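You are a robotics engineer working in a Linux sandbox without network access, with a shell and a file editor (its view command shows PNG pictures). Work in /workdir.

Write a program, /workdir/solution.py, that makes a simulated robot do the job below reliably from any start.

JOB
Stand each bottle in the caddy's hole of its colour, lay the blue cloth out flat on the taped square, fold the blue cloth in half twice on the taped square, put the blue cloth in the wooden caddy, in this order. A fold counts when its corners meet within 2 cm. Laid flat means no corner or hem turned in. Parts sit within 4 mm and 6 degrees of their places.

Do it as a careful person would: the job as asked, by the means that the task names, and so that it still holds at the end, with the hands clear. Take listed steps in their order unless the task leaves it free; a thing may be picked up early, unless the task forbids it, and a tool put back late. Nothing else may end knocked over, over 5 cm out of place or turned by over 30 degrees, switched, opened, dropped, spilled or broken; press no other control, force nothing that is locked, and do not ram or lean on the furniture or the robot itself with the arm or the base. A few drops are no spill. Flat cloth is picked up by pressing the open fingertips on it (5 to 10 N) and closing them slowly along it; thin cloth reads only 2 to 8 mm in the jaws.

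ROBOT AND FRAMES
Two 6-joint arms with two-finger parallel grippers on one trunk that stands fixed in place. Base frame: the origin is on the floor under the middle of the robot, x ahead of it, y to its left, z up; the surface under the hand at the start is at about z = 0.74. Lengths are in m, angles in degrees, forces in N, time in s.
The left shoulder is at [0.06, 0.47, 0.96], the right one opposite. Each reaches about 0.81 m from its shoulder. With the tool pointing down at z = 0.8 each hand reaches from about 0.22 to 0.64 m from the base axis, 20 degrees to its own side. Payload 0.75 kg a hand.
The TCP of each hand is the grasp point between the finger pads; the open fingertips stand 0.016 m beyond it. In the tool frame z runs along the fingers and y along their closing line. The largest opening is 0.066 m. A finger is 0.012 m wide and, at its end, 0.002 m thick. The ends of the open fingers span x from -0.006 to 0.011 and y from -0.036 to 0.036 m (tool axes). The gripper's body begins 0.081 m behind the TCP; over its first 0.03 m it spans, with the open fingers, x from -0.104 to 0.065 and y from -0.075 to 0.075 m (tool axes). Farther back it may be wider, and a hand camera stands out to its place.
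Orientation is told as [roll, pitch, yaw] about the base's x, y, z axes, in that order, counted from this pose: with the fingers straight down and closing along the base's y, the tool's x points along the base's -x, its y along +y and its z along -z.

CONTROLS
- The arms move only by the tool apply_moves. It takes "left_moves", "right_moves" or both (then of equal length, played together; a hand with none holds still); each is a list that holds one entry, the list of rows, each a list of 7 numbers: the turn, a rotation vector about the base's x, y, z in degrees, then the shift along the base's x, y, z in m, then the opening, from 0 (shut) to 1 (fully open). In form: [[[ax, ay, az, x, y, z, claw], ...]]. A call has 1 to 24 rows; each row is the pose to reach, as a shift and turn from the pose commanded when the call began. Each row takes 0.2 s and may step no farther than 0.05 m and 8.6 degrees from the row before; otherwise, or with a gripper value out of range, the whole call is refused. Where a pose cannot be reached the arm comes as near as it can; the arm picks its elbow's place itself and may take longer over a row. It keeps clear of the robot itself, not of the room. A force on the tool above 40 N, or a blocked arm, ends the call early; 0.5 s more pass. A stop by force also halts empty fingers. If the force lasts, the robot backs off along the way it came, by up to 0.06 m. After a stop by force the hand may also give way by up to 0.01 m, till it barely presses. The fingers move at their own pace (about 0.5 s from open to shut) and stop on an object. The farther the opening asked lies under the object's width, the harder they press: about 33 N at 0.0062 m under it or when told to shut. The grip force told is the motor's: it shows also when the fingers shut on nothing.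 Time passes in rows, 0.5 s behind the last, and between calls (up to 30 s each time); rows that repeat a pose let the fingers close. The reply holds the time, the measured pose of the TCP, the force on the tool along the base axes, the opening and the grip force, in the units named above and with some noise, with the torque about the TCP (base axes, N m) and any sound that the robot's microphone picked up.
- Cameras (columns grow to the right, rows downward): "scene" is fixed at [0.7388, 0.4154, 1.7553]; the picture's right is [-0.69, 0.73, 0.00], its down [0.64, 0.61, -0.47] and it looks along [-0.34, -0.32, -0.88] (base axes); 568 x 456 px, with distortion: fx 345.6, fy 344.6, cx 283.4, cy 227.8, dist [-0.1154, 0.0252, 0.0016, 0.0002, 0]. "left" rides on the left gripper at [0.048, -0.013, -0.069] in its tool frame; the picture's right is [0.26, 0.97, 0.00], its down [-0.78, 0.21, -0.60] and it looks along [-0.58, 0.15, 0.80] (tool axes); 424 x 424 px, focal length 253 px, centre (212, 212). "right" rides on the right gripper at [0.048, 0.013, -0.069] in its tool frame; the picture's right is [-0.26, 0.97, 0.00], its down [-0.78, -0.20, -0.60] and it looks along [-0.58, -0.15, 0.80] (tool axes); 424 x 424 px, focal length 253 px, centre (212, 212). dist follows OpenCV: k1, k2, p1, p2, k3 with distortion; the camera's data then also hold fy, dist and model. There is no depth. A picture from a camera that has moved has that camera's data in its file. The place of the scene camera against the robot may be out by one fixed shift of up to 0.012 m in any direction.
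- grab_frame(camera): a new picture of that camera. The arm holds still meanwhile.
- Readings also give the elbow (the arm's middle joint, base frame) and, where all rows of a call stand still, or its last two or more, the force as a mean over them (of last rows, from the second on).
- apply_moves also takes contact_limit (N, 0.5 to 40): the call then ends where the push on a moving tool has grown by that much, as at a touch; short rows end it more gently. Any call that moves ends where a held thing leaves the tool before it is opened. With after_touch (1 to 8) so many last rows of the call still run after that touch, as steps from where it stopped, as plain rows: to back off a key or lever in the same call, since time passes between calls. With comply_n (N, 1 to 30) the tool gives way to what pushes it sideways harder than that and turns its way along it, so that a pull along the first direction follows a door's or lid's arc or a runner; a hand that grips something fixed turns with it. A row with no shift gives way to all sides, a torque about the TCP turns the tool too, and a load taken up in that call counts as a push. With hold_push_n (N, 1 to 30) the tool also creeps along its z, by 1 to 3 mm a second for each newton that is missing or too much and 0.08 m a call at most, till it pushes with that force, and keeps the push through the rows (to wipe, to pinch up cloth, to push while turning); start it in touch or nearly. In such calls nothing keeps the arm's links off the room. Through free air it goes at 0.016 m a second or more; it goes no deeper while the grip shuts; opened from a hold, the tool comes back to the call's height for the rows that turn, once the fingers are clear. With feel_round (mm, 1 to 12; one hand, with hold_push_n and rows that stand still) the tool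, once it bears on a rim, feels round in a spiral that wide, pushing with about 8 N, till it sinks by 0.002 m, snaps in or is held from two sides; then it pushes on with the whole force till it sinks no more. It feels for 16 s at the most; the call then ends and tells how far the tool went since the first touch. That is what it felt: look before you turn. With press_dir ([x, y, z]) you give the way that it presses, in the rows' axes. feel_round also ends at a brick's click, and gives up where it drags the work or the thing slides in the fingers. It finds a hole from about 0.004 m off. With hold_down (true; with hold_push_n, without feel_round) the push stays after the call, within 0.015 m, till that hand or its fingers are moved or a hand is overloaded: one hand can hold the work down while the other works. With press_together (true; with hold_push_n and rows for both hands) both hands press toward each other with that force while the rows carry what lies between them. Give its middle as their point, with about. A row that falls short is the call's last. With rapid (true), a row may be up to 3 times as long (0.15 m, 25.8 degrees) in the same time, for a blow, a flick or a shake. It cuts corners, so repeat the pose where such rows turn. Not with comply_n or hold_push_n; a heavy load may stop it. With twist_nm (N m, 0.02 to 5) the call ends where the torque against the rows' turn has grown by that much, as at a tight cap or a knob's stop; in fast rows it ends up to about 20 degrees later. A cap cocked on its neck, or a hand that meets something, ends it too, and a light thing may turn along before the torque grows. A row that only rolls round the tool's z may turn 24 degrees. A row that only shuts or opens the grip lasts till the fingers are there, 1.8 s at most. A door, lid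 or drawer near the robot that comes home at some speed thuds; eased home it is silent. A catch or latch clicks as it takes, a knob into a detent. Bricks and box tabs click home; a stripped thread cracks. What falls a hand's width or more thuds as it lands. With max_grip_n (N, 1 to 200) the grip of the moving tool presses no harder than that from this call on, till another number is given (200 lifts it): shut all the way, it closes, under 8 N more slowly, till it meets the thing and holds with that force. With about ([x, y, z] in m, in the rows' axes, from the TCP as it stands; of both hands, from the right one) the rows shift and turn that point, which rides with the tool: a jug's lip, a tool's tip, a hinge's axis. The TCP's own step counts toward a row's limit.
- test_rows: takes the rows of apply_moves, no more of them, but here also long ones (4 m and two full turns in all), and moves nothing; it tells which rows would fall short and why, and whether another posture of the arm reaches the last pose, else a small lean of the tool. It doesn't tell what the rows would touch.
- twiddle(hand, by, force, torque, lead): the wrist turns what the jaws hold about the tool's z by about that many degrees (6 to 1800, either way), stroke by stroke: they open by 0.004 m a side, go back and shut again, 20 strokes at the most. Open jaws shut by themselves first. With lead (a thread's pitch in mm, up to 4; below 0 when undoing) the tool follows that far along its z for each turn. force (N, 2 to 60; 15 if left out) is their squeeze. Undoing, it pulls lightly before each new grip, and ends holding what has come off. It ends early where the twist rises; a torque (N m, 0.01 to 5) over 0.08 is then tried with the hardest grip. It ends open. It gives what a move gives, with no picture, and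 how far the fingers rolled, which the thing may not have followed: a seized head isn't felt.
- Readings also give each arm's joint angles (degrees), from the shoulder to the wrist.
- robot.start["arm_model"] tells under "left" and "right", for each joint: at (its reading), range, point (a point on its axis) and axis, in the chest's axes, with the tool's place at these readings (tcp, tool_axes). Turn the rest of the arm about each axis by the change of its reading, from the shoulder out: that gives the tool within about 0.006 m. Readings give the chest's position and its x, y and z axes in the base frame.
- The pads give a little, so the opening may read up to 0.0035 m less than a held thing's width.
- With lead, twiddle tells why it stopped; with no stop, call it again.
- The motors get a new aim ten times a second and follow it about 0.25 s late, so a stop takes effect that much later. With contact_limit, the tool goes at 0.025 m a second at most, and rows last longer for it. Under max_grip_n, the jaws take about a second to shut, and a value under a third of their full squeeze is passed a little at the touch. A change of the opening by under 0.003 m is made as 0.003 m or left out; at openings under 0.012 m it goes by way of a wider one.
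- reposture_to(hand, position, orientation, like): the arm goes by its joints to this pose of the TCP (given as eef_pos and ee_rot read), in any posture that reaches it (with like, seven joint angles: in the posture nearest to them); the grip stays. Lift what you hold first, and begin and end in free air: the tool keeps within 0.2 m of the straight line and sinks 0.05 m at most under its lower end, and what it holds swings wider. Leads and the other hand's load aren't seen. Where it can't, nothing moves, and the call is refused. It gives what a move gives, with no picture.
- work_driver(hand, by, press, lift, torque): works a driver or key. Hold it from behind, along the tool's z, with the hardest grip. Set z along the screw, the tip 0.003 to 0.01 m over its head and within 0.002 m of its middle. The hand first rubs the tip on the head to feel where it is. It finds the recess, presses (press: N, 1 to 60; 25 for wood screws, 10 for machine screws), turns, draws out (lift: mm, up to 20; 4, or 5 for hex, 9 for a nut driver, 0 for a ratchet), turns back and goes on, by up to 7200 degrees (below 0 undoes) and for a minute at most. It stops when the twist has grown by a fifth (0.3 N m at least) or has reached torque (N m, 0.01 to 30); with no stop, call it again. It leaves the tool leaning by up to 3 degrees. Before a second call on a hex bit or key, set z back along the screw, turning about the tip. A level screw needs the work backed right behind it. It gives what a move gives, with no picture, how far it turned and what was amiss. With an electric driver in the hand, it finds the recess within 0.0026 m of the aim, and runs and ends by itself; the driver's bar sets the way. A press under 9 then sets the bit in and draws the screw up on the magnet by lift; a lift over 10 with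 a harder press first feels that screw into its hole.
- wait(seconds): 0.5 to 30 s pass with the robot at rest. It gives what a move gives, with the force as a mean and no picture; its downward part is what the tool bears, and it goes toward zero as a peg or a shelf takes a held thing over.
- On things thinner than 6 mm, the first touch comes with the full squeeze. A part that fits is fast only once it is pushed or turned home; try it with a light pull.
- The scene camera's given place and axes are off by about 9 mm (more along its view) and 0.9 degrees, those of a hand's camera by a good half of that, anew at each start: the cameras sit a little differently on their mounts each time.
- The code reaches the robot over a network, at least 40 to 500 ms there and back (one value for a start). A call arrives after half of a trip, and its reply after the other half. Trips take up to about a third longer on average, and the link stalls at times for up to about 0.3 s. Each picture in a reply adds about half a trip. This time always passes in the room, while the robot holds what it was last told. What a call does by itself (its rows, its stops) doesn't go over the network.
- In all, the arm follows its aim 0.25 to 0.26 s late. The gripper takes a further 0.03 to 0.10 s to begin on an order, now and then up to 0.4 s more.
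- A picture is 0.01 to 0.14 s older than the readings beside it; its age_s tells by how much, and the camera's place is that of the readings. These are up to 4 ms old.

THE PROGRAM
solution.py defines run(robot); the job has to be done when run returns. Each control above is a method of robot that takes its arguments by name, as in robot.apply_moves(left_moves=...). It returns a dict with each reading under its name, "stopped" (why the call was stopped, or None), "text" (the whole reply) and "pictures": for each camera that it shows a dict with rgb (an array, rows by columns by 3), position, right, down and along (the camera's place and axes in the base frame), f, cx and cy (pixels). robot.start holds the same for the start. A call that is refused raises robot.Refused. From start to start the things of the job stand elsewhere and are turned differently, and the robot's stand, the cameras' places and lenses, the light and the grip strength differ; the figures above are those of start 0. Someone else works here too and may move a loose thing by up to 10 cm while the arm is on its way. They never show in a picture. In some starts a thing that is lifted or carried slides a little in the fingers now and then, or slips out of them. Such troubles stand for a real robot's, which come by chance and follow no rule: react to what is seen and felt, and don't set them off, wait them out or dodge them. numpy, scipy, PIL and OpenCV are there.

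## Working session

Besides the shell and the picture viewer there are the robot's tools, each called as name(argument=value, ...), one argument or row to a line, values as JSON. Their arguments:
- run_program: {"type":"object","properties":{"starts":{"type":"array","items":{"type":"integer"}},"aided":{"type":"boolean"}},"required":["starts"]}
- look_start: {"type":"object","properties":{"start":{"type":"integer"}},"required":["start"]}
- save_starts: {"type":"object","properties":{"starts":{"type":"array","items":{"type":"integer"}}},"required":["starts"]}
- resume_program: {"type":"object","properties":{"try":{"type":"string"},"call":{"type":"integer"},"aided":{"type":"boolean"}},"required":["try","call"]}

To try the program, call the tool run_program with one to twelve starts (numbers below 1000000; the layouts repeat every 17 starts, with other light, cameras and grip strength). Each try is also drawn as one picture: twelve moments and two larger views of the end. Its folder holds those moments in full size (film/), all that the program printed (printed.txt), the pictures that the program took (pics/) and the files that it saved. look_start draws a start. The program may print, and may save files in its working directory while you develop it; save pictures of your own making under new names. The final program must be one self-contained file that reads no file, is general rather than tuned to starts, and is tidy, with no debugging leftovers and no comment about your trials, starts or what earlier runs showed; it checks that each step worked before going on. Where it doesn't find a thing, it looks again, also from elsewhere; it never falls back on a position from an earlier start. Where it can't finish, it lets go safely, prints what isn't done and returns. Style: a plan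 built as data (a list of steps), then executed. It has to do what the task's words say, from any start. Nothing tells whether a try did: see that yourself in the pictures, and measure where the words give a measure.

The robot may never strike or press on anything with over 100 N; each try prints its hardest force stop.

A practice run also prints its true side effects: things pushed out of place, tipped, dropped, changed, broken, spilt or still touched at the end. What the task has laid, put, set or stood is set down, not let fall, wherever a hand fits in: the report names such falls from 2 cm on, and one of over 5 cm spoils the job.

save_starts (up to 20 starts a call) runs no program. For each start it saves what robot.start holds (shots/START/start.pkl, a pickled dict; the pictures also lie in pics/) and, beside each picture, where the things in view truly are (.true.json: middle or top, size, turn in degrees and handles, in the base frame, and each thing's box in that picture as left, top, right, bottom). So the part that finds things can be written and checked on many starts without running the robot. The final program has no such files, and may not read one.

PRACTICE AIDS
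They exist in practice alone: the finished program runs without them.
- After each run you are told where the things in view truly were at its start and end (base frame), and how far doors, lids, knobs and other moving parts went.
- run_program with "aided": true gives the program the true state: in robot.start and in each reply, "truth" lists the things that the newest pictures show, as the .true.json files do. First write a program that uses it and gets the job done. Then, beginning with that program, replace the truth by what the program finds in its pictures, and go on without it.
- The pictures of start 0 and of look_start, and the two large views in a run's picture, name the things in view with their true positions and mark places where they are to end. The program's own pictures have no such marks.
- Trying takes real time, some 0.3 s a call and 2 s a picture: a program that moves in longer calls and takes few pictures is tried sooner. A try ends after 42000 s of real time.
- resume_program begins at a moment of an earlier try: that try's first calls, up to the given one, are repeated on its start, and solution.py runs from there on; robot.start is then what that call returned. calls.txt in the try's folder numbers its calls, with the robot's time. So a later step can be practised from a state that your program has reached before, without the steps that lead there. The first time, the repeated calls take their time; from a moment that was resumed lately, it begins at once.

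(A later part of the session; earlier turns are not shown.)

```bash
cd /workdir/dev && cat m3_see_cloth.py devlog.py mock.py build.py
```

```text
# ---------------------------------------------------------------- seeing the cloth

CLOTH = np.array([0.256, 0.274])
HEAP_AREA, STRIDE = 0.006, 0.002


def blueness(view):
    """Per pixel: about 1 on the blue cloth, 0 or less on the table and the other things."""
    red, green, blue = np.moveaxis(view.log - view.grey, -1, 0)
    return np.minimum(blue - red, 2.6 * (blue - green))


def side_of(points):
    """The line through a stretch of outline, its direction from first to last, and how much it wavers."""
    line = fit_line(points)
    way = np.array([line[1], -line[0]])
    return line, way * np.sign(way @ (points[-1] - points[0]) + 1e-12), float(np.std(points @ line[:2]))


class Vertex:
    """A pointed place of an outline, with the ways along its two sides."""

    def __init__(self, points, index):
        self.index = index
        sides = [side_of(points[(index + sign * np.arange(3, 18)) % len(points)]) for sign in (-1, 1)]
        self.ways = np.array([side[1] for side in sides])
        self.angle = (heading(self.ways[0]) - heading(self.ways[1])) % 360
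        self.outward = -along(heading(self.ways[1]) + self.angle / 2)
        self.apex = crossing(sides[0][0], sides[1][0])
        self.blunt = float(np.linalg.norm(points - self.apex, axis=1).min())
        self.waver = sides[0][2] + sides[1][2]
        self.place = self.apex if self.blunt < 0.005 else points[index]

    @property
    def unlike_corner(self):
        """Below about 2 for a corner of the cloth that lies free."""
        return abs(self.angle - 88) / 15 + max(0.0, self.blunt - 0.0015) / 0.0015 + self.waver / 0.0012


class Outline:
    """The cloth's outline on the table, anticlockwise, as far as all the views agree on it."""

    def __init__(self, views, centre=(0.0, 0.0), reach=0.32, height=0.002):
        cell = reach / 250
        run = np.arange(-250, 251) * cell
        places = at(np.asarray(centre)[:2] + np.stack(np.meshgrid(run, run), -1), height)
        blue = np.full(places.shape[:2], np.inf)
        for view in views:
            shade, clear = np.moveaxis(view.sample(np.dstack([blueness(view), view.clear]), places), -1, 0)
            blue = np.where(clear > 0.99, np.minimum(blue, shade), blue)
        unseen = np.isinf(blue)
        unseen[[0, -1]] = unseen[:, [0, -1]] = True
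        mask = cv2.morphologyEx((~unseen & (blue > 0.27)).astype(np.uint8), cv2.MORPH_CLOSE, np.ones((3, 3), np.uint8))
        contours = cv2.findContours(mask, cv2.RETR_EXTERNAL, cv2.CHAIN_APPROX_NONE)[0]
        contour = max(contours, key=cv2.contourArea, default=None)
        self.area = 0.0 if contour is None else cv2.contourArea(contour) * cell ** 2
        self.found, self.vertices = self.area > 0.0008, []
        if not self.found:
            return
        moments = cv2.moments(contour)
        self.centre = places[0, 0, :2] + cell * np.array([moments["m10"], moments["m01"]]) / moments["m00"]
        ring = gaussian_filter1d(contour[::-1, 0].astype(float), 0.0012 / cell, axis=0, mode="wrap")
        lengths = np.r_[0, np.cumsum(np.linalg.norm(np.diff(ring, axis=0), axis=1))] * cell
        ring = np.stack([np.interp(np.arange(0, lengths[-1], STRIDE), lengths, column) for column in ring.T], -1)
        self.points = places[0, 0, :2] + cell * ring
        self.true_edge = read_pixels(cv2.dilate(unseen.astype(np.float32), np.ones((5, 5), np.uint8)), ring) < 0.01
        back, on = np.roll(self.points, 10, 0) - self.points, np.roll(self.points, -10, 0) - self.points
        angles = np.degrees(np.arctan2(back[:, 1], back[:, 0]) - np.arctan2(on[:, 1], on[:, 0])) % 360
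        pointed = (angles < 145) & (angles == minimum_filter1d(angles, 19, mode="wrap"))
        pointed &= minimum_filter1d(self.true_edge, 21, mode="wrap")
        self.vertices = [Vertex(self.points, index) for index in np.flatnonzero(pointed)]

    def depth(self, place):
        """How far a place lies inside the outline; below zero outside it."""
        return cv2.pointPolygonTest(self.points.astype(np.float32) * 1000, tuple(1000 * float(x) for x in place[:2]), True) / 1000

    def hems(self):
        """(doubt, corner, corner) for the pairs of vertices that may be the two ends of one hem, anticlockwise."""
        found = []
        for first, second in permutations(self.vertices, 2):
            chord, length = second.place - first.place, dist(second.place, first.place)
            aims = abs(wrap(heading(first.ways[1]) - heading(chord))) + abs(wrap(heading(second.ways[0]) - heading(-chord)))
            stretch = np.roll(self.points, -first.index, 0)[:(second.index - first.index) % len(self.points) + 1]
            bulge = np.abs((stretch - first.place) @ along(heading(chord) - 90)).max()
            misfit = max(0.0, CLOTH[0] - length) / 0.02 + max(0.0, length - CLOTH[1]) / 0.005
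            flaws = sorted(min(vertex.unlike_corner, 5.0) for vertex in (first, second))
            doubt = aims / 18 + min(bulge, 0.04) / 0.025 + misfit + flaws[0] / 1.5 + flaws[1] / 4
            if doubt < 7.5:
                found.append((doubt, first, second))
        return found

    @cached_property
    def box(self):
        """The near right, far right, far left and near left corner of the smallest rectangle around the outline."""
        corners = cv2.boxPoints(cv2.minAreaRect(self.points.astype(np.float32) * 1000)).astype(float) / 1000
        return np.array(sorted(corners, key=lambda corner: (heading(corner - corners.mean(0)) + 180) % 360))

    @property
    def sides(self):
        """The box's length away from the robot, and across."""
        return np.linalg.norm(self.box[[1, 3]] - self.box[0], axis=1)

    @property
    def skew(self):
        return heading(self.box[1] - self.box[0])

    @property
    def gaps(self):
        """How far the box's corners lie off the cloth."""
        return np.array([-self.depth(corner) for corner in self.box])

    def corners(self):
        """The vertices at the box's four corners."""
        if len(self.vertices) < 4:
            raise Trouble("the cloth shows no four corners")
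        return [min(self.vertices, key=lambda vertex: dist(vertex.place, corner)) for corner in self.box]

    def is_spread(self, slack):
        """Whether the outline is as long and as wide as the whole cloth, and fills its box."""
        return (np.sort(self.sides) > CLOTH - slack).all() and self.area > (0.965 - 4 * slack) * self.sides.prod()

    def is_on_square(self):
        return (np.abs(self.points).max(0) < SQUARE_HALF + 0.005).all() and abs(self.skew) < 12
# ---------------------------------------------------------------- development harness (not in the final program)
import os, pickle, re, time, traceback
np.set_printoptions(suppress=True, linewidth=200, precision=4)
START = int((re.findall(r"start(\d+)", os.getcwd()) or [0])[-1])
OUT = open("out.txt", "w") if "runs" in os.getcwd() else None
SPY = None

def say(*a):
    print(f"[{SPY.n} t={SPY.t}]" if SPY else "", *a, file=OUT, flush=True)

class Spy:
    def __init__(self, robot):
        global SPY
        SPY = self
        self.robot, self.start, self.Refused = robot, robot.start, robot.Refused
        self.n, self.t, self.truth, self.log, self.calls, self.tag = 0, 0, robot.start.get("truth"), [], [], ""
        self.last, self.origin, self.known, self.rig = robot.start, np.array([0.432, 0, 0]), {}, None
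        self.note(robot.start)
    def note(self, r):
        if "left_eef_pos" in r: self.last, self.t = r, r["t"]
        for x in r.get("truth") or []:
            self.known[x["name"] + (" top" if "top" in x else "")] = x
            if x["name"] == "taped square": self.origin = np.array([*x["top"][:2], 0])
    def __getattr__(self, name):
        def call(**k):
            r = getattr(self.robot, name)(**k)
            self.n += 1
            self.note(r)
            self.calls.append((name, k, {a: b for a, b in r.items() if a != "pictures"}))
            if r.get("stopped"): say("STOPPED", r["stopped"])
            extra = [l for l in r.get("text", "").split("\n") if name != "grab_frame" and l and not l.startswith(("t:", "left_", "right_", "chest", "left joints", "right joints"))]
            if extra: say("   ", extra)
            return r
        return call
    def cloth(self):
        c = self.known.get("blue cloth")
        return None if c is None else np.array(c["own_corners"]) - self.origin
    def save(self):
        pickle.dump(self.log, open("log.pkl", "wb"))
        pickle.dump(dict(start=self.start, calls=self.calls), open("calls.pkl", "wb"))

_look = Rig.look
def logged_look(self, camera, tag=""):
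    view = _look(self, camera)
    if SPY:
        SPY.rig = self
        state = {k: v for k, v in view.__dict__.items() if k in ("p", "R", "focal", "centre", "lens", "tool")}
        SPY.log.append(dict(n=SPY.n, t=SPY.t, cam=camera, tag=tag or SPY.tag, jpg=cv2.imencode(".png", view.rgb)[1], view=state, clear=np.packbits(view.clear > 0.5),
                            truth=dict(SPY.known), origin=SPY.origin, hands={h: (*a.pose(), a.opening) for h, a in self.arms.items()},
                            cal=(self.calibration.errors, self.calibration.evidence, self.calibration.information.astype(np.float64), self.calibration.rough_stand)))
    return view
Rig.look = logged_look

def show(rig, tag, *hands):
    for h in hands or HANDS:
        a = rig.arms[h]; p, R = a.pose()
        say(tag, h, "p", p, "miss mm", np.round((p - a.aim[0]) * 1000, 1), "deg", round(turn_between(R, a.aim[1]), 1), "F", a.force, "op", a.opening)

def truth_of(colour, place):
    x = SPY.known.get(colour + " squeeze bottle")
    return None if x is None or place is None else (np.round((place - (np.array(x["centre"]) - SPY.origin)[:2]) * 1000, 1).tolist(), round(x["centre"][2] - 0.794, 4), x["tilt"])

def report_bottles(b):
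    c = SPY.known.get("wooden caddy")
    say("BOTTLES caddy", np.round(b.caddy.middle, 4), round(b.caddy.yaw, 1), "".join(k[0] for k in b.caddy.colours), "true", c and np.array(c["centre"]) - SPY.origin - [0.0825, 0, 0], "stood", {k: truth_of(k, b.caddy.hole(k)) for k in b.stood}, "loose", {k: truth_of(k, p) for k, p in b.loose.items()})

def cloth_mm():
    C = SPY.cloth()
    return None if C is None else np.round((C - at([0, 0])) * 1000).astype(int).tolist()

def report_cloth(o):
    SPY.log[-1]["tag"], SPY.log[-2]["tag"] = "surveyr", "surveyl"
    say("SURVEY open", SPY.known.get("blue cloth", {}).get("lies_open"), cloth_mm(), "area", round(o.area / 0.265 ** 2, 2), o.found and [np.round(np.array(x) * k).astype(int).tolist() for x, k in zip((o.sides, o.skew, o.gaps), (1000, 1, 1000))])

def report_hold(pinch):
    C = SPY.cloth()
    say("   hold", pinch.hand, "op", round(pinch.arm.opening * 1000, 1), "grip", pinch.arm.grip, "corners at", None if C is None else np.round(np.linalg.norm(C - pinch.arm.pose()[0], axis=1) * 1000).astype(int).tolist())

def harness(body):
    def run(robot):
        spy = Spy(robot)
        t = time.time()
        try:
            body(spy)
        except Exception:
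            say(traceback.format_exc()); print("EXCEPTION")
        finally:
            say("real seconds", round(time.time() - t)); spy.save()
    return run

def resumed(robot, folder, call):
    """A rig and its parts as they were at that call of an earlier try."""
    old = pickle.load(open(f"/workdir/runs/{folder}/calls.pkl", "rb"))
    log = [e for e in pickle.load(open(f"/workdir/runs/{folder}/log.pkl", "rb")) if e["n"] <= call]
    robot.start = old["start"]
    robot.known, robot.origin = dict(log[-1]["truth"]), log[-1]["origin"]
    rig = Rig(robot)
    cache = f"/workdir/tmp/cal_{folder}.pkl"
    cal = log[-1].get("cal") or (pickle.load(open(cache, "rb")) if os.path.exists(cache) else None)
    c = rig.calibration
    rig.square_found = True
    if cal:
        c.errors, c.evidence, c.information, c.rough_stand = cal
    else:
        c.rough_stand = np.r_[-robot.origin[:2], 0]
        for hand, arm in rig.arms.items():
            rig.calibrate_mount(arm, View(old["start"]["pictures"][hand]))
    reply = robot.wait(seconds=0.5)
    for arm in rig.arms.values():
        arm.read(reply); arm.resume(); arm.claw = min(1.0, arm.opening / JAW)
        if cal: arm.mount_known, arm.calibrations = True, 3
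    if not cal:
        rig.get_bearings()
        pickle.dump((c.errors, c.evidence, c.information, c.rough_stand), open(cache, "wb"))
    bottles = Bottles(rig)
    bottles.caddy = Caddy((np.array(robot.known["wooden caddy"]["centre"]) - robot.origin)[:2] - [0.0825, 0], 0.0, ["black", "teal", "violet", "white"])
    bottles.stood = set(COLOURS)
    return rig, bottles, Cloth(rig, bottles)

def spread_of(C=None):
    C = SPY.cloth() if C is None else C
    D = cdist(C, C) * 1000
    return np.round(D[np.triu_indices(4, 1)]).astype(int).tolist()
"""dry run of solution.py on a kinematic stand-in with drawn pictures: catches exceptions, refused rows and unreachable poses"""
import sys,pickle,os,inspect
import numpy as np, cv2
os.chdir('/workdir/tmp')
g={}; exec(compile(open('/workdir/solution.py').read(),'solution.py','exec'),g)
from scipy.spatial.transform import Rotation as Ro
start=pickle.load(open('/workdir/runs/006_start0/calls.pkl','rb'))['start']
arms={h:g['Arm'](h,start,g['Calibration']()) for h in g['HANDS']}
O=np.array([0.432,0]); at=g['at']; CIRC=g['COMPASS']
COL=dict(white=(200,200,200),violet=(90,40,130),teal=(20,140,140),black=(30,30,30))
s=0.1345
SHAPES=dict(heap=[(.12,.25),(.22,.24),(.25,.36),(.13,.38)],mid=[(-.06,-.05),(.05,-.07),(.09,.06),(-.03,.08)],kite=[(.11,.17),(-.1,.0),(-.125,-.08),(-.04,-.1)],
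  fold=[(.1,.156),(-.125,.016),(.015,-.21),(.1,-.156)],skew=[(-.15,-.12),(.11,-.16),(.15,.1),(-.11,.14)],flat=[(-s-.01,-s),(s-.01,-s),(s-.01,s),(-s-.01,s)],half=[(-s-.01,-s),(-.01,-s),(-.01,s),(-s-.01,s)],quarter=[(-s-.01,-s),(-.01,-s),(-.01,0),(-s-.01,0)],
  curl=[(-s-.01,-s+.025),(-s+.015,-s),(s-.01,-s),(s-.01,s),(-s-.01,s)],tray=[(-.02,-.415),(.11,-.415),(.11,-.285),(-.02,-.285)])
def rect(c,t,w,l): return [tuple(np.array(c)+a*w/2*g['along'](-t)+b*l/2*g['along'](90-t)) for a,b in ((-1,-1),(1,-1),(1,1),(-1,1))]
SHAPES.update(halfP=rect((-.015,.02),60,.13,.27),halfQ=rect((-.055,-.022),22,.13,.27),quarter=rect((-.05,0),0,.138,.13))
class Mock:
    class Refused(Exception): pass
    def __init__(s):
        s.start=start; s.t=0; s.cmd={h:a.told for h,a in arms.items()}; s.claw={h:1 for h in arms}; s.k=0; s.turned=False; s.held=None; s.shape='heap'; s.low=dict.fromkeys(arms,0); s.f=dict.fromkeys(arms,0)
        s.b={x['name'].split()[0]:np.r_[np.array(x['centre'][:2])-O,0] for x in start['truth'] if 'bottle' in x['name']}
    def tips(s,h): p,R=arms[h].forward(arms[h].q)[:2]; return p+R@g['TIP']-[*O,0.74]
    def reply(s,text=''):
        r=dict(t=round(s.t,1),stopped=None,text=text)
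        for h,a in arms.items():
            p,R=a.forward(a.q)[:2]
            r.update({h+'_eef_pos':p,h+'_ee_rot':Ro.from_matrix(R@g['POINTING_DOWN']).as_euler('xyz',degrees=True),h+'_joint angles':np.insert(a.q,2,0),h+'_opening':max(0.033 if s.held and h=='right' else 0.0035,s.claw[h]*0.066),h+'_force':[0,0,s.f[h]],h+'_grip_force':10*(s.claw[h]<0.3)})
        return r
    def apply_moves(s,**k):
        text=''; stack=[f.function for f in inspect.stack(0)]
        for h,a in arms.items():
            if h+'_moves' not in k: continue
            rows=np.array(k[h+'_moves'][0]); assert len(rows)<=24; p0,R0=s.cmd[h]; p1,R1=p0,R0; n=len(rows)
            for row in rows:
                p,R=p0+row[3:6],g['exp_rot'](np.radians(row[:3]))@R0
                f=3 if k.get('rapid') else 1
                assert g['dist'](p,p1)<=0.05*f and g['turn_between'](R,R1)<=8.6*f; p1,R1=p,R
                last=a.q; q,m=a.inverse(p,R,a.q+g['SAG']+g['FRICTION']*np.sign(0)); q=q-g['SAG']; FR=np.array([.2,1.0,.55,.15,.3,.25]); a.q=np.clip(a.q,q-FR,q+FR)
                if m>0.003: text=f'{h} out of reach {p} {q.round()}'
                if np.abs(a.q-last).max()>30*f: text=f'{h} jump {last.round()} {q.round()}'
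                z=s.tips(h)[2]; s.f[h]=0
                if z<0:
                    pp,RR=a.forward(a.q)[:2]; a.q=a.inverse(pp-[0,0,z],RR,a.q)[0]; s.f[h]=3-400*z
                if h=='right':
                    t=s.tips(h)
                    if s.held and row[6]>0.6: s.b[s.held][2]=0.005; s.held=None
                    if s.held: s.b[s.held]=t-[0,0,0.046]
                    elif row[6]<0.3: s.held=next((c for c,b in s.b.items() if np.hypot(*(b-t)[:2])<0.01 and t[2]<0.07),None)
            s.cmd[h]=p,R; s.claw[h]=row[6]
        if 'trail' in stack: s.shape='kite'
        if ('release' in stack or 'let_go' in stack) and 'stand_next' not in stack:
            for fn,shape in (('fetch','mid'),('open_up','fold'),('spread','curl' if s.shape=='fold' or s.shape=='curl' and not s.turned else 'flat'),('fold_once','half'+g['TUNE']['fold']),('fold_twice','quarter'),('stow','tray')):
                if fn in stack: s.shape=shape
        if 'approach' in stack: s.turned=s.shape in ('curl','flat')
        s.t+=0.2*n+0.7; return s.reply(text)
    def wait(s,seconds): s.t+=seconds; return s.reply()
    def grab_frame(s,camera):
        s.k+=1; s.t+=0.4; pic=dict(start['pictures'][camera])
        if camera!='scene':
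            a=arms[camera]; p,R=a.forward(a.q)[:2]; Rc=R@a.mount[1]
            pic.update(position=p+R@a.mount[0],right=Rc[:,0],down=Rc[:,1],along=Rc[:,2])
        v=g['View'](pic); H,W=v.rgb.shape[:2]; P=v.hit(np.stack(np.meshgrid(np.arange(W*1.),np.arange(H*1.)),-1))
        im=np.full((H,W,3),120,np.uint8); x,y=np.abs(P[...,0]-0.432),np.abs(P[...,1])
        im[(x<.17)&(y<.19)&((x>.15)|(y>.17))]=(220,215,170)
        def fill(pts,col):
            pts=np.array(pts,float).reshape(-1,3)+[*O,0]
            if ((pts-v.p)@v.R[:,2]).min()>0.01: cv2.fillConvexPoly(im,cv2.convexHull((np.clip(v.project(pts),-3000,3000)*16).astype(np.int32)),col,cv2.LINE_AA,4)
        Q=v.hit(np.stack(np.meshgrid(np.arange(W*1.),np.arange(H*1.)),-1),0.032); im[(np.abs(Q[...,0]-0.447)<.118)&(np.abs(Q[...,1]+.35)<.118)]=(200,160,100)
        for k,c in enumerate(('black','teal','violet','white')): fill(at([-0.0675,-0.35+(k-1.5)*0.0557]+0.0235*CIRC,0.032),COL[c]); fill(at([-0.0675,-0.35+(k-1.5)*0.0557]+0.019*CIRC,0.032),(70,60,50))
        m=np.zeros((H,W),np.uint8); sh=np.array(SHAPES[s.shape])+O; ins=np.ones((H,W),bool)
        for a_,b_ in zip(sh,np.roll(sh,-1,0)): ins&=((b_-a_)[0]*(P[...,1]-a_[1])-(b_-a_)[1]*(P[...,0]-a_[0]))>0
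        im[ins]=(45,80,125)
        for c,b in sorted(s.b.items(),key=lambda e:-np.linalg.norm(e[1][:2]+O-v.p[:2])):
            fill([at(b[:2]+0.017*CIRC,z) for z in (b[2] if not (0.002<b[2]<0.032 and abs(b[0]+0.0675)<0.004) else 0.032,b[2]+0.066)],COL[c]); fill([at(b[:2]+0.0105*CIRC,b[2]+z) for z in (0.077,0.089)],(245,245,245)); fill([at(b[:2]+r*CIRC,b[2]+z) for r,z in ((0.004,0.09),(0.002,0.108))],(205,205,205))
        pic['rgb']=im
        return dict(pictures={camera:pic},truth=start['truth'],text='')
g['run'](Mock())
import sys,glob,os,shutil
os.chdir('/workdir/dev')
parts=sorted(glob.glob('m[0-9]_*.py'))
if sys.argv[1:] and sys.argv[1]!='final': parts+=['devlog.py']+sys.argv[1:]
src='\n\n'.join(open(p).read().rstrip('\n')+'\n' for p in parts)
if sys.argv[1:]==['final']: src=''.join(l for l in src.splitlines(True) if not l.rstrip().endswith('#dev'))
compile(src,'solution.py','exec')
open('../solution.py','w').write(src); print(parts,len(src.split('\n')),'lines')
```

```bash
cd /workdir && grep -h "ring\|entered\|bottom\|MISHAP" runs/032_start11/out.txt | cut -c1-150 | head -50; echo ----; grep -h "ring\|entered\|bottom\|MISHAP" runs/032_start5/out.txt | cut -c1-150 | head -50; grep -n "def come_anew" -A8 dev_run28/m1_core.py; grep -n "def insert" -A28 dev_run28/m4_bottles.py
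```

```text
[46 t=124.4] MISHAP stand each bottle in its hole stopped in row 10 (right hand): the held thing left the tool; the commanded pose is now the measured
[94 t=274.3]   ring 0.36 miss [ 0.8 -2.2 -2.5]
[96 t=277.5]   ring 0.34 miss [ 1.6 -3.   0. ]
[98 t=280.8]   ring 0.36 miss [ 1.  -2.2 -0.7]
[100 t=284.1]   ring 0.36 miss [ 1.3 -2.3  1.3]
[102 t=287.4]   ring 0.34 miss [ 3.2 -1.4  1.1]
[104 t=290.9]   ring 0.35 miss [-1.1 -2.4 -1.5]
[106 t=294.5]   ring 0.34 miss [ 3.  -1.8  0.8]
[108 t=297.9]   ring 0.36 miss [ 1.3 -2.  -0.3]
[110 t=301.2]   ring 0.36 miss [ 1.1 -2.6  0.1]
[112 t=304.4]   ring 0.35 miss [ 1.7 -2.8 -0.1]
[114 t=307.6]   ring 0.34 miss [ 2.2 -2.2 -0.5]
[116 t=310.9]   ring 0.35 miss [ 0.8 -3.2  0.8]
[117 t=314.2] MISHAP stand each bottle in its hole the white bottle does not go into its hole
[142 t=378.1]   ring 0.36 miss [ 0.9 -2.9  2.6]
[144 t=381.8]   ring 0.34 miss [ 2.7 -2.5  1.1]
[146 t=385.3]   ring 0.36 miss [-1.2 -0.9 -0.1]
[148 t=388.6]   ring 0.33 miss [ 1.4 -4.8 -3.1]
[150 t=391.9]   ring 0.32 miss [ 3.6 -3.1  2.3]
[152 t=395.2]   ring 0.35 miss [ 0.7 -1.7  1.7]
[154 t=398.8]   ring 0.35 miss [ 2.  -1.8  0.3]
[156 t=402.1]   ring 0.33 miss [-0.1 -3.3 -1.3]
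[158 t=405.4]   ring 0.34 miss [ 2.6 -1.6 -0.3]
[160 t=408.6]   ring 0.35 miss [ 1.6 -1.9  0.5]
[162 t=412.0]   ring 0.34 miss [ 0.  -3.3 -0.4]
[164 t=415.2]   ring 0.33 miss [ 2.8 -3.3  0.5]
[165 t=418.6] MISHAP stand each bottle in its hole the white bottle does not go into its hole
[184 t=459.4]   ring 0.34 miss [ 2.  -2.9  2.6]
[186 t=462.8]   ring 0.34 miss [-0.1 -3.6 -0.1]
[188 t=466.4]   ring 0.34 miss [ 2.4 -2.5  1.1]
[190 t=469.7]   ring 0.36 miss [ 0.6 -1.1 -0.3]
[192 t=473.0]   ring 0.35 miss [ 2.5 -2.   1.8]
[194 t=476.3]   ring 0.35 miss [-0.4 -2.9 -1.2]
[196 t=479.5]   ring 0.34 miss [ 1.2 -2.5 -0.7]
[198 t=483.2]   ring 0.36 miss [ 2.2 -1.3 -0.5]
[200 t=486.9]   ring 0.37 miss [ 0.4 -0.5 -2.5]
[201 t=490.6] entered right p [-0.0641 -0.2646  0.8158] miss mm [1.9 1.4 4.1] deg 0.6 F [ 1.2  1.4 12.4] op 0.0323
[205 t=495.3]   ring 0.33 miss [ 4.6 -1.3  4.8]
[207 t=499.0]   ring 0.35 miss [ 1.4 -2.9  0.3]
[209 t=502.7]   ring 0.34 miss [ 1.9 -3.3 -0.3]
[210 t=506.4] MISHAP stand each bottle in its hole the white bottle does not go into its hole
[228 t=546.6]   ring 0.35 miss [ 0.9 -2.9  1.6]
[230 t=549.8]   ring 0.34 miss [ 2.7 -3.   1.1]
[232 t=553.1]   ring 0.35 miss [ 1.3 -2.3  0.1]
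[234 t=556.3]   ring 0.36 miss [ 2.1 -1.7 -0.3]
[236 t=559.6]   ring 0.37 miss [ 1.  -1.9  1.6]
[238 t=562.9]   ring 0.37 miss [ 1.6 -1.2 -0.7]
[240 t=566.2]   ring 0.35 miss [-0.1 -4.   0.1]
[242 t=569.6]   ring 0.34 miss [ 2.3 -2.1 -1.6]
[244 t=573.1]   ring 0.36 miss [ 0.9 -1.1 -0.3]
----
[65 t=153.5]   ring 0.36 miss [-2.7 -0.9 -0.2]
[67 t=156.7]   ring 0.37 miss [-1.2 -0.7  1.9]
[69 t=159.7]   ring 0.38 miss [-2.3 -0.7 -2.5]
[71 t=163.1]   ring 0.36 miss [-2.7 -1.1 -0.8]
[73 t=166.0]   ring 0.37 miss [-1.5  0.2  0.2]
[75 t=168.9]   ring 0.37 miss [-1.1 -1.2 -1.1]
[77 t=172.1]   ring 0.37 miss [-2.5 -0.  -0.1]
[79 t=175.4]   ring 0.35 miss [-2.3 -3.1 -2.8]
[81 t=178.9]   ring 0.37 miss [-2.4  0.2 -0.4]
[83 t=182.0]   ring 0.37 miss [-2.1  0.1 -0.1]
[84 t=185.2] entered right p [-0.0681 -0.2715  0.8119] miss mm [ 0.7 -0.6  0.6] deg 0.2 F [0.8 1.6 3.3] op 0.0325
[86 t=188.1] bottom right p [-0.0681 -0.2715  0.7939] miss mm [ 0.7 -0.6  1.7] deg 0.3 F [2.2 2.6 8.2] op 0.0325
[102 t=219.3]   ring 0.48 miss [2.4 2.3 9.5]
[104 t=222.7]   ring 0.46 miss [-2.   0.   1.8]
[106 t=225.8]   ring 0.44 miss [-1.8 -2.6 -0.4]
[108 t=228.9]   ring 0.47 miss [-2.   1.  -0.8]
[110 t=231.9]   ring 0.45 miss [-1.4 -0.8 -1.5]
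[112 t=235.3]   ring 0.45 miss [-2.1 -1.2  0.1]
[114 t=238.5]   ring 0.46 miss [-1.8 -0.5 -1. ]
[116 t=241.5]   ring 0.46 miss [-3.5  0.8  0. ]
[118 t=244.7]   ring 0.46 miss [-0.6 -0.4  0.8]
[119 t=247.9] entered right p [-0.0685 -0.3208  0.8065] miss mm [ 0.4 -0.1  0.5] deg 0.5 F [ 2.8 -0.4  1.6] op 0.0326
[121 t=250.7] bottom right p [-0.0682 -0.3204  0.7888] miss mm [0.8 0.2 1.8] deg 0.4 F [1.5 0.7 6.8] op 0.0326
[135 t=275.9]   ring 0.51 miss [-0.4  0.6  1.9]
[136 t=278.7] entered right p [-0.0664 -0.3738  0.8077] miss mm [0.5 0.2 0. ] deg 0.3 F [0.1 0.  2.6] op 0.0326
[138 t=281.4] bottom right p [-0.0667 -0.3743  0.7904] miss mm [ 0.2 -0.2  1.7] deg 0.4 F [-0.2  0.3 13.8] op 0.0326
[155 t=312.1]   ring 0.38 miss [-0.5 -1.5  3.5]
[157 t=315.1]   ring 0.39 miss [-1.6  0.7 -2.3]
[159 t=318.3]   ring 0.39 miss [-2.1 -2.6  1. ]
[161 t=321.4]   ring 0.38 miss [-1.9 -2.2  1.4]
[163 t=324.4]   ring 0.38 miss [-3.   2.2 -2.6]
[165 t=327.7]   ring 0.39 miss [-3.4 -1.7 -1.1]
[167 t=330.5]   ring 0.38 miss [-1.6  1.3  1.3]
[169 t=333.4]   ring 0.36 miss [-1.8 -0.8 -1.6]
[171 t=336.3]   ring 0.38 miss [-1.6 -2.3  1.5]
[173 t=339.2]   ring 0.39 miss [-3.3  1.6 -0.6]
[175 t=342.2]   ring 0.37 miss [-1.3 -1.1 -1.4]
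[176 t=345.0] entered right p [-0.0678 -0.4291  0.8124] miss mm [0.8 0.3 1.9] deg 0.3 F [ 3.1 -1.1  3.1] op 0.0323
[178 t=347.9] bottom right p [-0.0676 -0.429   0.793 ] miss mm [0.9 0.4 1.5] deg 0.3 F [2.5 0.4 3.3] op 0.0325
586:    def come_anew(self, **goals):
587-        """Comes down on the goals from a little above, so that the joints' friction acts as it did before."""
588-        goals = {h: (self.arms[h].aim[0] if goal[0] is None else goal[0], *goal[1:]) for h, goal in goals.items()}
589-        self.move(leg(rows=2, **{h: (goal[0] + 0.009 * UP, *goal[1:]) for h, goal in goals.items()}), leg(rows=2, **goals))
590-
591-    def settle(self, hands, tolerance=0.002, upright=0.003):
592-        """Works off what the hands still miss their aim by."""
593-        for _ in range(3):
594-            misses = {h: self.arms[h].pose()[0] - self.arms[h].aim[0] for h in hands}
164:    def insert(self, hole, yaw):
165-        """Brings the held bottle right over the hole under it, and lowers it to the hole's floor."""
166-        rig = self.rig
167-        for attempt in range(10):
168-            view = self.check_hold()
169-            found, score = climb(lambda near: ring_score([view], near, 0.001, 0.4), hole, (0.002, 0.0006, 0.0002))
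170-            if score < 0.22:
171-                raise Trouble("the hole is not under the bottle")
172-            hole, miss = found, self.held_pose(view.tool)[0] - at(found, RIM + 0.005)
173-            say("  ring", round(float(score), 2), "miss", np.round(miss * 1000, 1))  #dev
174-            if np.hypot(*miss[:2]) < 0.0011 + 0.0002 * attempt and miss[2] > -0.005:
175-                rig.move(leg(0.004, right=to(self.arm.aim[0] - (0.013 + miss[2]) * UP)), free=False)
176-                show(rig, "entered", "right")  #dev
177-                if self.held_pose()[0][2] < TABLE + RIM - 0.004:
178-                    rig.move(leg(0.007, right=to(self.arm.aim[0] - (RIM - 0.008 - CADDY_FLOOR) * UP)), free=False)
179-                    self.look_at_hold()
180-                    if self.held_pose()[0][2] < TABLE + CADDY_FLOOR + 0.007:
181-                        return
182-                rig.move(leg(0.008, right=self.carrying(hole, RIM + 0.005, yaw)))
183-            rig.come_anew(right=self.carrying(hole, RIM + 0.005, yaw))
184-        raise Trouble(f"the {self.colour} bottle does not go into its hole")
185-
186-    def stand_next(self):
187-        colour = max(self.loose, key=lambda name: self.caddy.hole(name)[1])
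188-        self.close_in(colour)
189-        self.grasp(colour)
190-        hole = self.caddy.hole(colour)
191-        yaw = self.best_yaw(hole, CADDY_FLOOR, colour, 90)
192-        self.carry(hole, yaw)
```

```bash
cd /workdir/dev && cat m2_see_bottles.py
```

```text
# ---------------------------------------------------------------- seeing the bottles and the caddy

COLOURS = ("white", "violet", "teal", "black")
# How much brighter white is than the table, as a logarithm.
WHITE = 0.3
BOTTLE_RADIUS, SHOULDER = 0.017, 0.066
CAP_TOP, BOTTLE_HEIGHT = 0.089, 0.108
# Body, cap and nozzle: height and radius at both ends; how many points mark the lower end, a side, the upper end.
BOTTLE_PARTS = (((0.0015, BOTTLE_RADIUS), (SHOULDER, BOTTLE_RADIUS), 9, 5, 8),
                ((0.0772, 0.0106), (CAP_TOP, 0.0106), 7, 2, 7),
                ((0.091, 0.0041), (BOTTLE_HEIGHT, 0.0019), 0, 3, 2))
RIM, CADDY_FLOOR = 0.032, 0.005
RING_RADIUS, HOLE_PITCH = 0.0235, 0.0557
CADDY_OFFSET, CADDY_HALF = 0.0825, 0.118
TRAY_OFFSET, TRAY_HALF = 0.1105, np.array([0.0845, 0.113])
BOTTLE_GROUND = (-0.04, -0.38)
COMPASS = np.array([along(angle) for angle in range(0, 360, 15)])


def grid(centre, reach, step):
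    run = np.arange(-reach, reach + step / 2, step)
    return np.asarray(centre, float)[:2] + np.stack(np.meshgrid(run, run, indexing="ij"), -1).reshape(-1, 2)


def peaks(places, scores, least, apart):
    """The best scoring places, no two of them nearer than apart."""
    found, scores = [], scores.copy()
    while scores.max() > least and len(found) < 12:
        found.append(places[scores.argmax()])
        scores[np.linalg.norm(places - found[-1], axis=1) < apart] = -9
    return found


def climb(score, place, steps):
    """The place near by that scores best, and its score."""
    for step in steps:
        places = grid(place, 3 * step, step)
        scores = score(places)
        place = places[scores.argmax()]
    return place, scores.max()


def colour_misfits(shade):
    """How unlike each of COLOURS a shade is, given as its logarithm against white."""
    red, green, blue = shade
    purple, cold, light = (red + blue) / 2 - green, blue - red, (red + green + blue) / 3
    return np.array([np.hypot(purple, cold) + np.maximum(0, -0.45 - light),
                     2 * np.maximum(0, 0.25 - purple) + np.maximum(0, 0.05 - cold),
                     2 * np.maximum(0, purple + 0.15) + np.maximum(0, 0.3 - cold),
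                     np.hypot(purple, cold) + np.maximum(0, light + 1.0)])


def drum_outline(view, places, radius, low, high):
    """Points on the outline of upright drums as the camera sees them, and their outward directions."""
    away = unit(places - view.p[:2])[:, None]
    ways = COMPASS[:, :1] * away + COMPASS[:, 1:] * away[..., ::-1] * [-1, 1]
    top = ((places[:, None] - view.p[:2]) * ways).sum(-1) + radius > 0
    shares = np.linspace(0.1, 0.9, 4)
    ways = np.concatenate([ways, np.repeat(ways[:, [6, 18]], len(shares), 1)], 1)
    heights = np.concatenate([top, np.broadcast_to(np.tile(shares, 2), (len(places), 2 * len(shares)))], 1)
    points = at(places[:, None] + radius * ways)
    points[..., 2] += low + (high - low) * heights
    return points, np.concatenate([ways, 0 * ways[..., :1]], -1)


def edge_strength(view, points, ways, gap, full):
    """Summed over the seen points: the contrast across an outline, 1 where it reaches full; and their number."""
    image = np.dstack([view.log, view.clear])
    inner, outer = view.sample(image, points - gap * ways), view.sample(image, points + gap * ways)
    seen = np.minimum(inner[..., 3], outer[..., 3]) > 0.99
    return (np.tanh(np.abs(inner - outer)[..., :3].max(-1) / full) * seen).sum(-1), seen.sum(-1)


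def bottle_score(views, places, floor=0.0, gap=0.002, full=0.25):
    """From 0 to 1: how well the views show a bottle standing at each of the places."""
    edges, counted, bright, caps = 0, 0, 0, 0
    for view in views:
        points, ways = drum_outline(view, places, BOTTLE_RADIUS, floor if floor < 0.001 else RIM, floor + SHOULDER)
        strength, seen = edge_strength(view, points, ways, gap, full)
        edges, counted = edges + strength, counted + seen
        cap = view.sample(np.dstack([view.log.min(2), view.clear]), at(places[:, None] + 0.007 * COMPASS[::3], floor + CAP_TOP))
        seen = cap[..., 1] > 0.99
        bright = bright + (np.clip((cap[..., 0] - view.grey.min()) / 0.25, -1, 1) * seen).sum(-1)
        caps = caps + seen.sum(-1)
    return (edges / (counted + 6) + bright / (caps + 1)) / 2


def silhouette(view, feet, axes):
    """Points on the outlines of bottles in any pose as the camera sees them, and their outward directions."""
    rise = ((view.p - feet) * axes).sum(-1, keepdims=True)
    toward = view.p - feet - rise * axes
    far = np.linalg.norm(toward, axis=-1, keepdims=True) + 1e-9
    angles, profile = [], []
    for low, high, below, sides, above in BOTTLE_PARTS:
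        slope = (high[1] - low[1]) / (high[0] - low[0])
        edge = np.arccos(np.clip((low[1] + slope * (rise - low[0])) / far, -1, 1))
        angles += [edge * np.linspace(-0.9, 0.9, below), edge * np.repeat([-1, 1], sides),
                   np.pi + (np.pi - edge) * np.linspace(-0.9, 0.9, above)]
        shares = np.r_[np.zeros(below), np.tile(np.linspace(0.15, 0.85, sides), 2), np.ones(above)]
        profile.append(low + shares[:, None] * np.subtract(high, low))
    angles, profile = np.hstack(angles)[..., None], np.vstack(profile)
    ways = np.cos(angles) * (toward / far)[:, None] + np.sin(angles) * np.cross(axes, toward / far)[:, None]
    return feet[:, None] + profile[:, :1] * axes[:, None] + profile[:, 1:] * ways, ways


def outline_score(views, feet, axes, gap=1.5, full=0.25):
    """From 0 to 1: how well the views show the outlines of bottles in those poses. gap is in pixels."""
    total, counted = 0, 0
    for view in views:
        points, ways = silhouette(view, feet, axes)
        pixels = view.project(points)
        across = gap * unit(view.project(points + 0.0005 * ways) - pixels)
        contrast = np.abs(read_pixels(view.log, pixels + across) - read_pixels(view.log, pixels - across)).max(-1)
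        seen = read_pixels(view.clear, pixels - 3 * across) > 0.99
        total, counted = total + (np.tanh(contrast / full) * seen).sum(-1), counted + seen.sum(-1)
    return total / (counted + 8)


def fit_bottle(views, foot, axis, shifts, tilts, tries=1500):
    """The pose (foot, axis) near the given one that fits the views best, and its score.

    shifts and tilts: the directions in which it is in doubt, each as long as that doubt.
    """
    chance = np.random.default_rng(0)
    modes = np.array([[*shift, 0, 0, 0] for shift in shifts] + [[0, 0, 0, *tilt] for tilt in tilts])
    mean, spread = np.zeros(len(modes)), np.eye(len(modes))
    for gap, full in ((5, 0.3), (4, 0.3), (3, 0.3), (2, 0.4), (1.5, 0.5), (1, 0.5), (1, 0.5), (1, 0.5)):
        draws = chance.multivariate_normal(mean, spread, tries)
        axes = unit(axis + draws @ modes[:, 3:])
        feet = foot + draws @ modes[:, :3] + (axis - axes) * BOTTLE_HEIGHT * 0.42
        best = np.argsort(0.004 * (draws ** 2).sum(1) - outline_score(views, feet, axes, gap, full))[:tries // 25]
        mean, spread = draws[best].mean(0), 1.3 * np.cov(draws[best].T) + 0.02 * spread
    foot, axis = feet[best[:1]], axes[best[:1]]
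    return foot[0], axis[0], float(outline_score(views, foot, axis)[0])


def bottle_near(view, place, others):
    """Where a close view best shows a standing bottle near a place, the other bottles aside."""
    places = grid(place, 0.044, 0.004)
    for other in others:
        places = places[np.linalg.norm(places - other, axis=1) > 1.6 * BOTTLE_RADIUS]
    scores = outline_score([view], at(places), np.tile(UP, (len(places), 1)), 4, 0.3)
    fits = [fit_bottle([view], at(peak), UP, np.eye(3)[:2] * 0.003, [], 200)
            for peak in peaks(places, scores, 0.8 * scores.max(), 0.012)[:5]]
    return max(fits, key=lambda fit: fit[2], default=(at(place), UP, 0.0))


def shows_cap(view, place, floor):
    """Whether the view shows a white cap there, shaded round its nozzle as no bare surface is."""
    image = np.dstack([view.log, view.clear])
    top = view.sample(image, at(place + np.linspace(0.001, 0.0085, 5)[:, None, None] * COMPASS, floor + CAP_TOP))
    top = top[top[..., 3] > 0.99, :3]
    if len(top) < 60:
        return False
    red, green, blue = np.median(top, 0) - view.grey
    shading = np.ptp(np.percentile(top.mean(1), [3, 97]))
    return np.median(top[:, 2]) > np.log(235) or (blue > 0.05 and (red + green) / 2 - blue < 0.1 and shading > 0.07)


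def bottle_shade(views, place, floor=0.0):
    """The colour of a bottle's body against that of its white cap."""
    shades = []
    for view in views:
        image = np.dstack([view.log, view.clear])
        cap = view.sample(image, at(place + 0.007 * COMPASS, floor + CAP_TOP))
        facing = COMPASS[COMPASS @ unit(view.p[:2] - place) > 0.3]
        body = view.sample(image, at(place + 0.015 * facing, floor + SHOULDER + 0.001))
        cap, body = cap[cap[:, 3] > 0.99], body[body[:, 3] > 0.99]
        if len(cap) > 8 and len(body) > 4 and shows_cap(view, place, floor):
            shades.append(np.median(body, 0)[:3] - np.median(cap, 0)[:3])
    return np.median(shades, 0) if shades else None


def find_bottles(views, centre, reach, colours, caddy):
    """Colour: place, for the bottles of those colours that stand on the table near the centre."""
    places = grid(centre, reach, 0.004)
    places = places[(places[:, 0] > -SQUARE_HALF[0] - 0.05) & ~caddy.covers(places, 0.008)]
    rough = np.concatenate([bottle_score(views, part, 0.0, 0.004) for part in np.array_split(places, 1 + len(places) // 2000)])
    rated = []
    for place in peaks(places, rough, 0.5, 0.025):
        place, _ = climb(lambda near: bottle_score(views, near, 0.0, 0.0012, 0.6), place, (0.0015, 0.0004))
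        score, shade = bottle_score(views, place[None])[0], bottle_shade(views, place)
        if shade is not None:
            misfits = colour_misfits(shade)
            rated.append((score - misfits.min() / 2, COLOURS[misfits.argmin()], place))
    say("  rated", [(round(float(s), 2), c, np.round(p, 3).tolist()) for s, c, p in sorted(rated, key=lambda e: -e[0])[:6]])  #dev
    found = {}
    for score, colour, place in sorted(rated, key=lambda entry: -entry[0]):
        if score > 0.62 and colour not in found and all(dist(place, other) > 0.03 for other in found.values()):
            found[colour] = place
    return {colour: place for colour, place in found.items() if colour in colours}


def colour_score(views, feet, axes, colour):
    """From 0 to 1: how well the views show a plain body of that colour and a white cap on bottles in those poses."""
    total, counted = 0, 0
    for view in views:
        across = 0.011 * unit(np.cross(axes, feet - view.p))
        points = [feet + level * axes + side * across for level in (0.01, 0.032, 0.055) for side in (-1, 0, 1)]
        shades = view.sample(np.dstack([view.log - view.grey - WHITE, view.clear]), np.array([*points, feet + 0.083 * axes]))
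        misfits, seen = colour_misfits(shades[..., :3].T), (shades[..., 3] > 0.99).all(0)
        likeness = np.exp(-3 * misfits[COLOURS.index(colour), :, :-1].mean(1) - 2 * misfits[0, :, -1])
        total, counted = total + likeness * seen, counted + seen
    return total / (counted + 0.2)


def find_fallen(views, colour, caddy, others):
    """The foot and axis of a bottle that lies, leans or stands on the caddy; or None."""
    places = grid(BOTTLE_GROUND, 0.32, 0.01)
    places = places[(np.abs(places[:, 0]) < -TABLE_EDGE) & (cdist(places, np.r_[others, [[9, 9]]]).min(1) > 0.025)]
    floors, guesses = caddy.surface(places), []
    for tilt, step in ((0, 360), (30, 45), (90, 18)):
        rise, slant = along(tilt)
        heights = floors + max(BOTTLE_RADIUS, 0.04 * rise - 0.01 * slant)
        middles = (at(places) + np.outer(heights, UP))[(tilt != 30) | (floors > 0)]
        for way in range(0, 360, step):
            axes = np.tile(np.r_[slant * along(way), rise], (len(middles), 1))
            feet = middles - 0.04 * axes
            scores = outline_score(views, feet, axes, 4, 0.4) * colour_score(views, feet, axes, colour)
            guesses += [(scores[k], feet[k], axes[k]) for k in np.argsort(-scores)[:2]]
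    fits = [fit_bottle(views, foot, axis, np.eye(3) * 0.006, np.eye(3) * 0.12, 500)
            for _, foot, axis in sorted(guesses, key=lambda guess: -guess[0])[:10]]
    scores = [score * np.sqrt(colour_score(views, foot[None], axis[None], colour)[0]) for foot, axis, score in fits]
    say("  fallen", colour, [(round(s, 2), round(f[2], 2), np.round(f[0] + 0.054 * f[1] - at([0, 0]), 3).tolist(), np.round(f[1], 2).tolist()) for s, f in sorted(zip(scores, fits), key=lambda e: -e[0])[:4]])  #dev
    return fits[np.argmax(scores)][:2] if max(scores) > 0.5 else None


def stands_in_hole(views, caddy, colour):
    """Whether the views show the bottle of that colour down in its hole."""
    place, score = climb(lambda near: bottle_score(views, near, CADDY_FLOOR), caddy.hole(colour), (0.0012,))
    shade = bottle_shade(views, place, CADDY_FLOOR)
    if score > 0.45: say("  in hole", colour, round(float(score), 2), shade is not None and colour_misfits(shade).round(2))  #dev
    return score > 0.65 and shade is not None and COLOURS[colour_misfits(shade).argmin()] == colour


def ring_score(views, places, gap=0.002, full=0.2):
    """From 0 to 1: how well the views show a ring with bare wood around it at each of the places."""
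    total, counted = 0, 0
    for view in views:
        image = np.dstack([view.log[..., 0] - view.log[..., 2], view.clear])
        inner, outer = (view.sample(image, at(places[..., None, :] + (RING_RADIUS + s) * COMPASS, RIM)) for s in (-gap, gap))
        seen = np.minimum(inner[..., 1], outer[..., 1]) > 0.99
        total = total + (np.tanh((outer[..., 0] - inner[..., 0]) / full) * seen).sum(-1)
        counted = counted + seen.sum(-1)
    return total / (counted + 4)


class Caddy:
    """The caddy by the middle of its row of holes, the heading from there to its tray, and the holes' colours."""

    def __init__(self, middle, yaw, colours=None):
        self.middle, self.yaw, self.colours = middle, yaw, colours
        self.row = (np.arange(4)[:, None] - 1.5) * HOLE_PITCH * along(yaw + 90)
        self.holes = middle + self.row
        self.tray = middle + TRAY_OFFSET * along(yaw)

    def hole(self, colour):
        return self.holes[self.colours.index(colour)]

    def local(self, places):
        """Places told from the middle of the row of holes, along and across the caddy."""
        return (places - self.middle) @ np.array([along(self.yaw), along(self.yaw + 90)]).T

    def covers(self, places, margin=0.0):
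        return (np.abs(self.local(places) - [CADDY_OFFSET, 0]) < CADDY_HALF + margin).all(-1)

    def in_tray(self, places, margin=0.0):
        return (np.abs(self.local(places) - [TRAY_OFFSET, 0]) < TRAY_HALF + margin).all(-1)

    def surface(self, places, margin=0.0):
        """How high over the table a thing comes to rest at each of the places."""
        return np.where(self.in_tray(places, -margin), CADDY_FLOOR, RIM * self.covers(places, margin))

    def woodenness(self, views):
        """How much more of the caddy's ground plan looks like wood than of the table around it."""
        places = grid(self.middle + CADDY_OFFSET * along(self.yaw), CADDY_HALF + 0.04, 0.01)
        inside, wood, seen = self.covers(places), 0, 0
        for view in views:
            shades = view.sample(np.dstack([view.log - view.grey, view.clear]), at(places, RIM))
            seen = seen + (shades[:, 3] > 0.99)
            wood = wood + (shades[:, 3] > 0.99) * (shades[:, 0] - shades[:, 2] > 0.25)
        return wood[inside].sum() / (seen[inside].sum() + 1) - wood[~inside].sum() / (seen[~inside].sum() + 1)

    def score(self, views, middles=None, gap=0.002, full=0.2):
        middles = self.middle[None] if middles is None else middles
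        return np.sort(ring_score(views, middles[:, None] + self.row, gap, full), 1)[:, 1:].mean(1)

    def refined(self, views, steps=(0.0012, 0.0003), turns=(-0.6, -0.3, 0, 0.3, 0.6)):
        fits = []
        for yaw in self.yaw + np.array(turns):
            turned = Caddy(self.middle, yaw)
            fits.append((*climb(lambda near: turned.score(views, near, 0.001, 0.6), self.middle, steps), yaw))
        middle, _, yaw = max(fits, key=lambda fit: fit[1])
        return Caddy(middle, yaw, self.colours)

    def read_colours(self, views):
        shades = np.zeros((4, 3))
        for k, hole in enumerate(self.holes):
            ring = np.concatenate([view.sample(np.dstack([view.log - view.grey - WHITE, view.clear]),
                                               at(hole + (RING_RADIUS - 0.0025) * COMPASS, RIM)) for view in views])
            if (ring[:, 3] > 0.99).any():
                shades[k] = np.median(ring[ring[:, 3] > 0.99, :3], 0)
        misfits = np.array([colour_misfits(shade) for shade in shades])
        self.colours = [COLOURS[k] for k in linear_sum_assignment(misfits)[1]]


def find_caddy(views, centre, reach):
    """The caddy, if the views show its rings near the centre."""
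    places = grid(centre, reach, 0.003)
    rough = np.concatenate([ring_score(views, part, 0.003) for part in np.array_split(places, 1 + len(places) // 4000)])
    rings = [climb(lambda near: ring_score(views, near), ring, (0.001,))[0] for ring in peaks(places, rough, 0.35, 0.03)]
    guesses = []
    for first, second in permutations(rings, 2):
        steps = round(dist(first, second) / HOLE_PITCH)
        if 1 <= steps <= 3 and abs(dist(first, second) - steps * HOLE_PITCH) < 0.005:
            guesses += [Caddy(first + (1.5 - k) * HOLE_PITCH * unit(second - first), heading(second - first) - 90)
                        for k in range(4 - steps)]

    caddy = max(guesses, key=lambda guess: guess.score(views)[0] + 2 * guess.woodenness(views), default=None)
    if caddy is None or caddy.score(views)[0] < 0.35 or caddy.woodenness(views) < 0.5:
        return None
    caddy = caddy.refined(views, turns=np.arange(-1.5, 1.6, 0.5)).refined(views, (0.0003,))
    caddy.read_colours(views)
    return caddy
```

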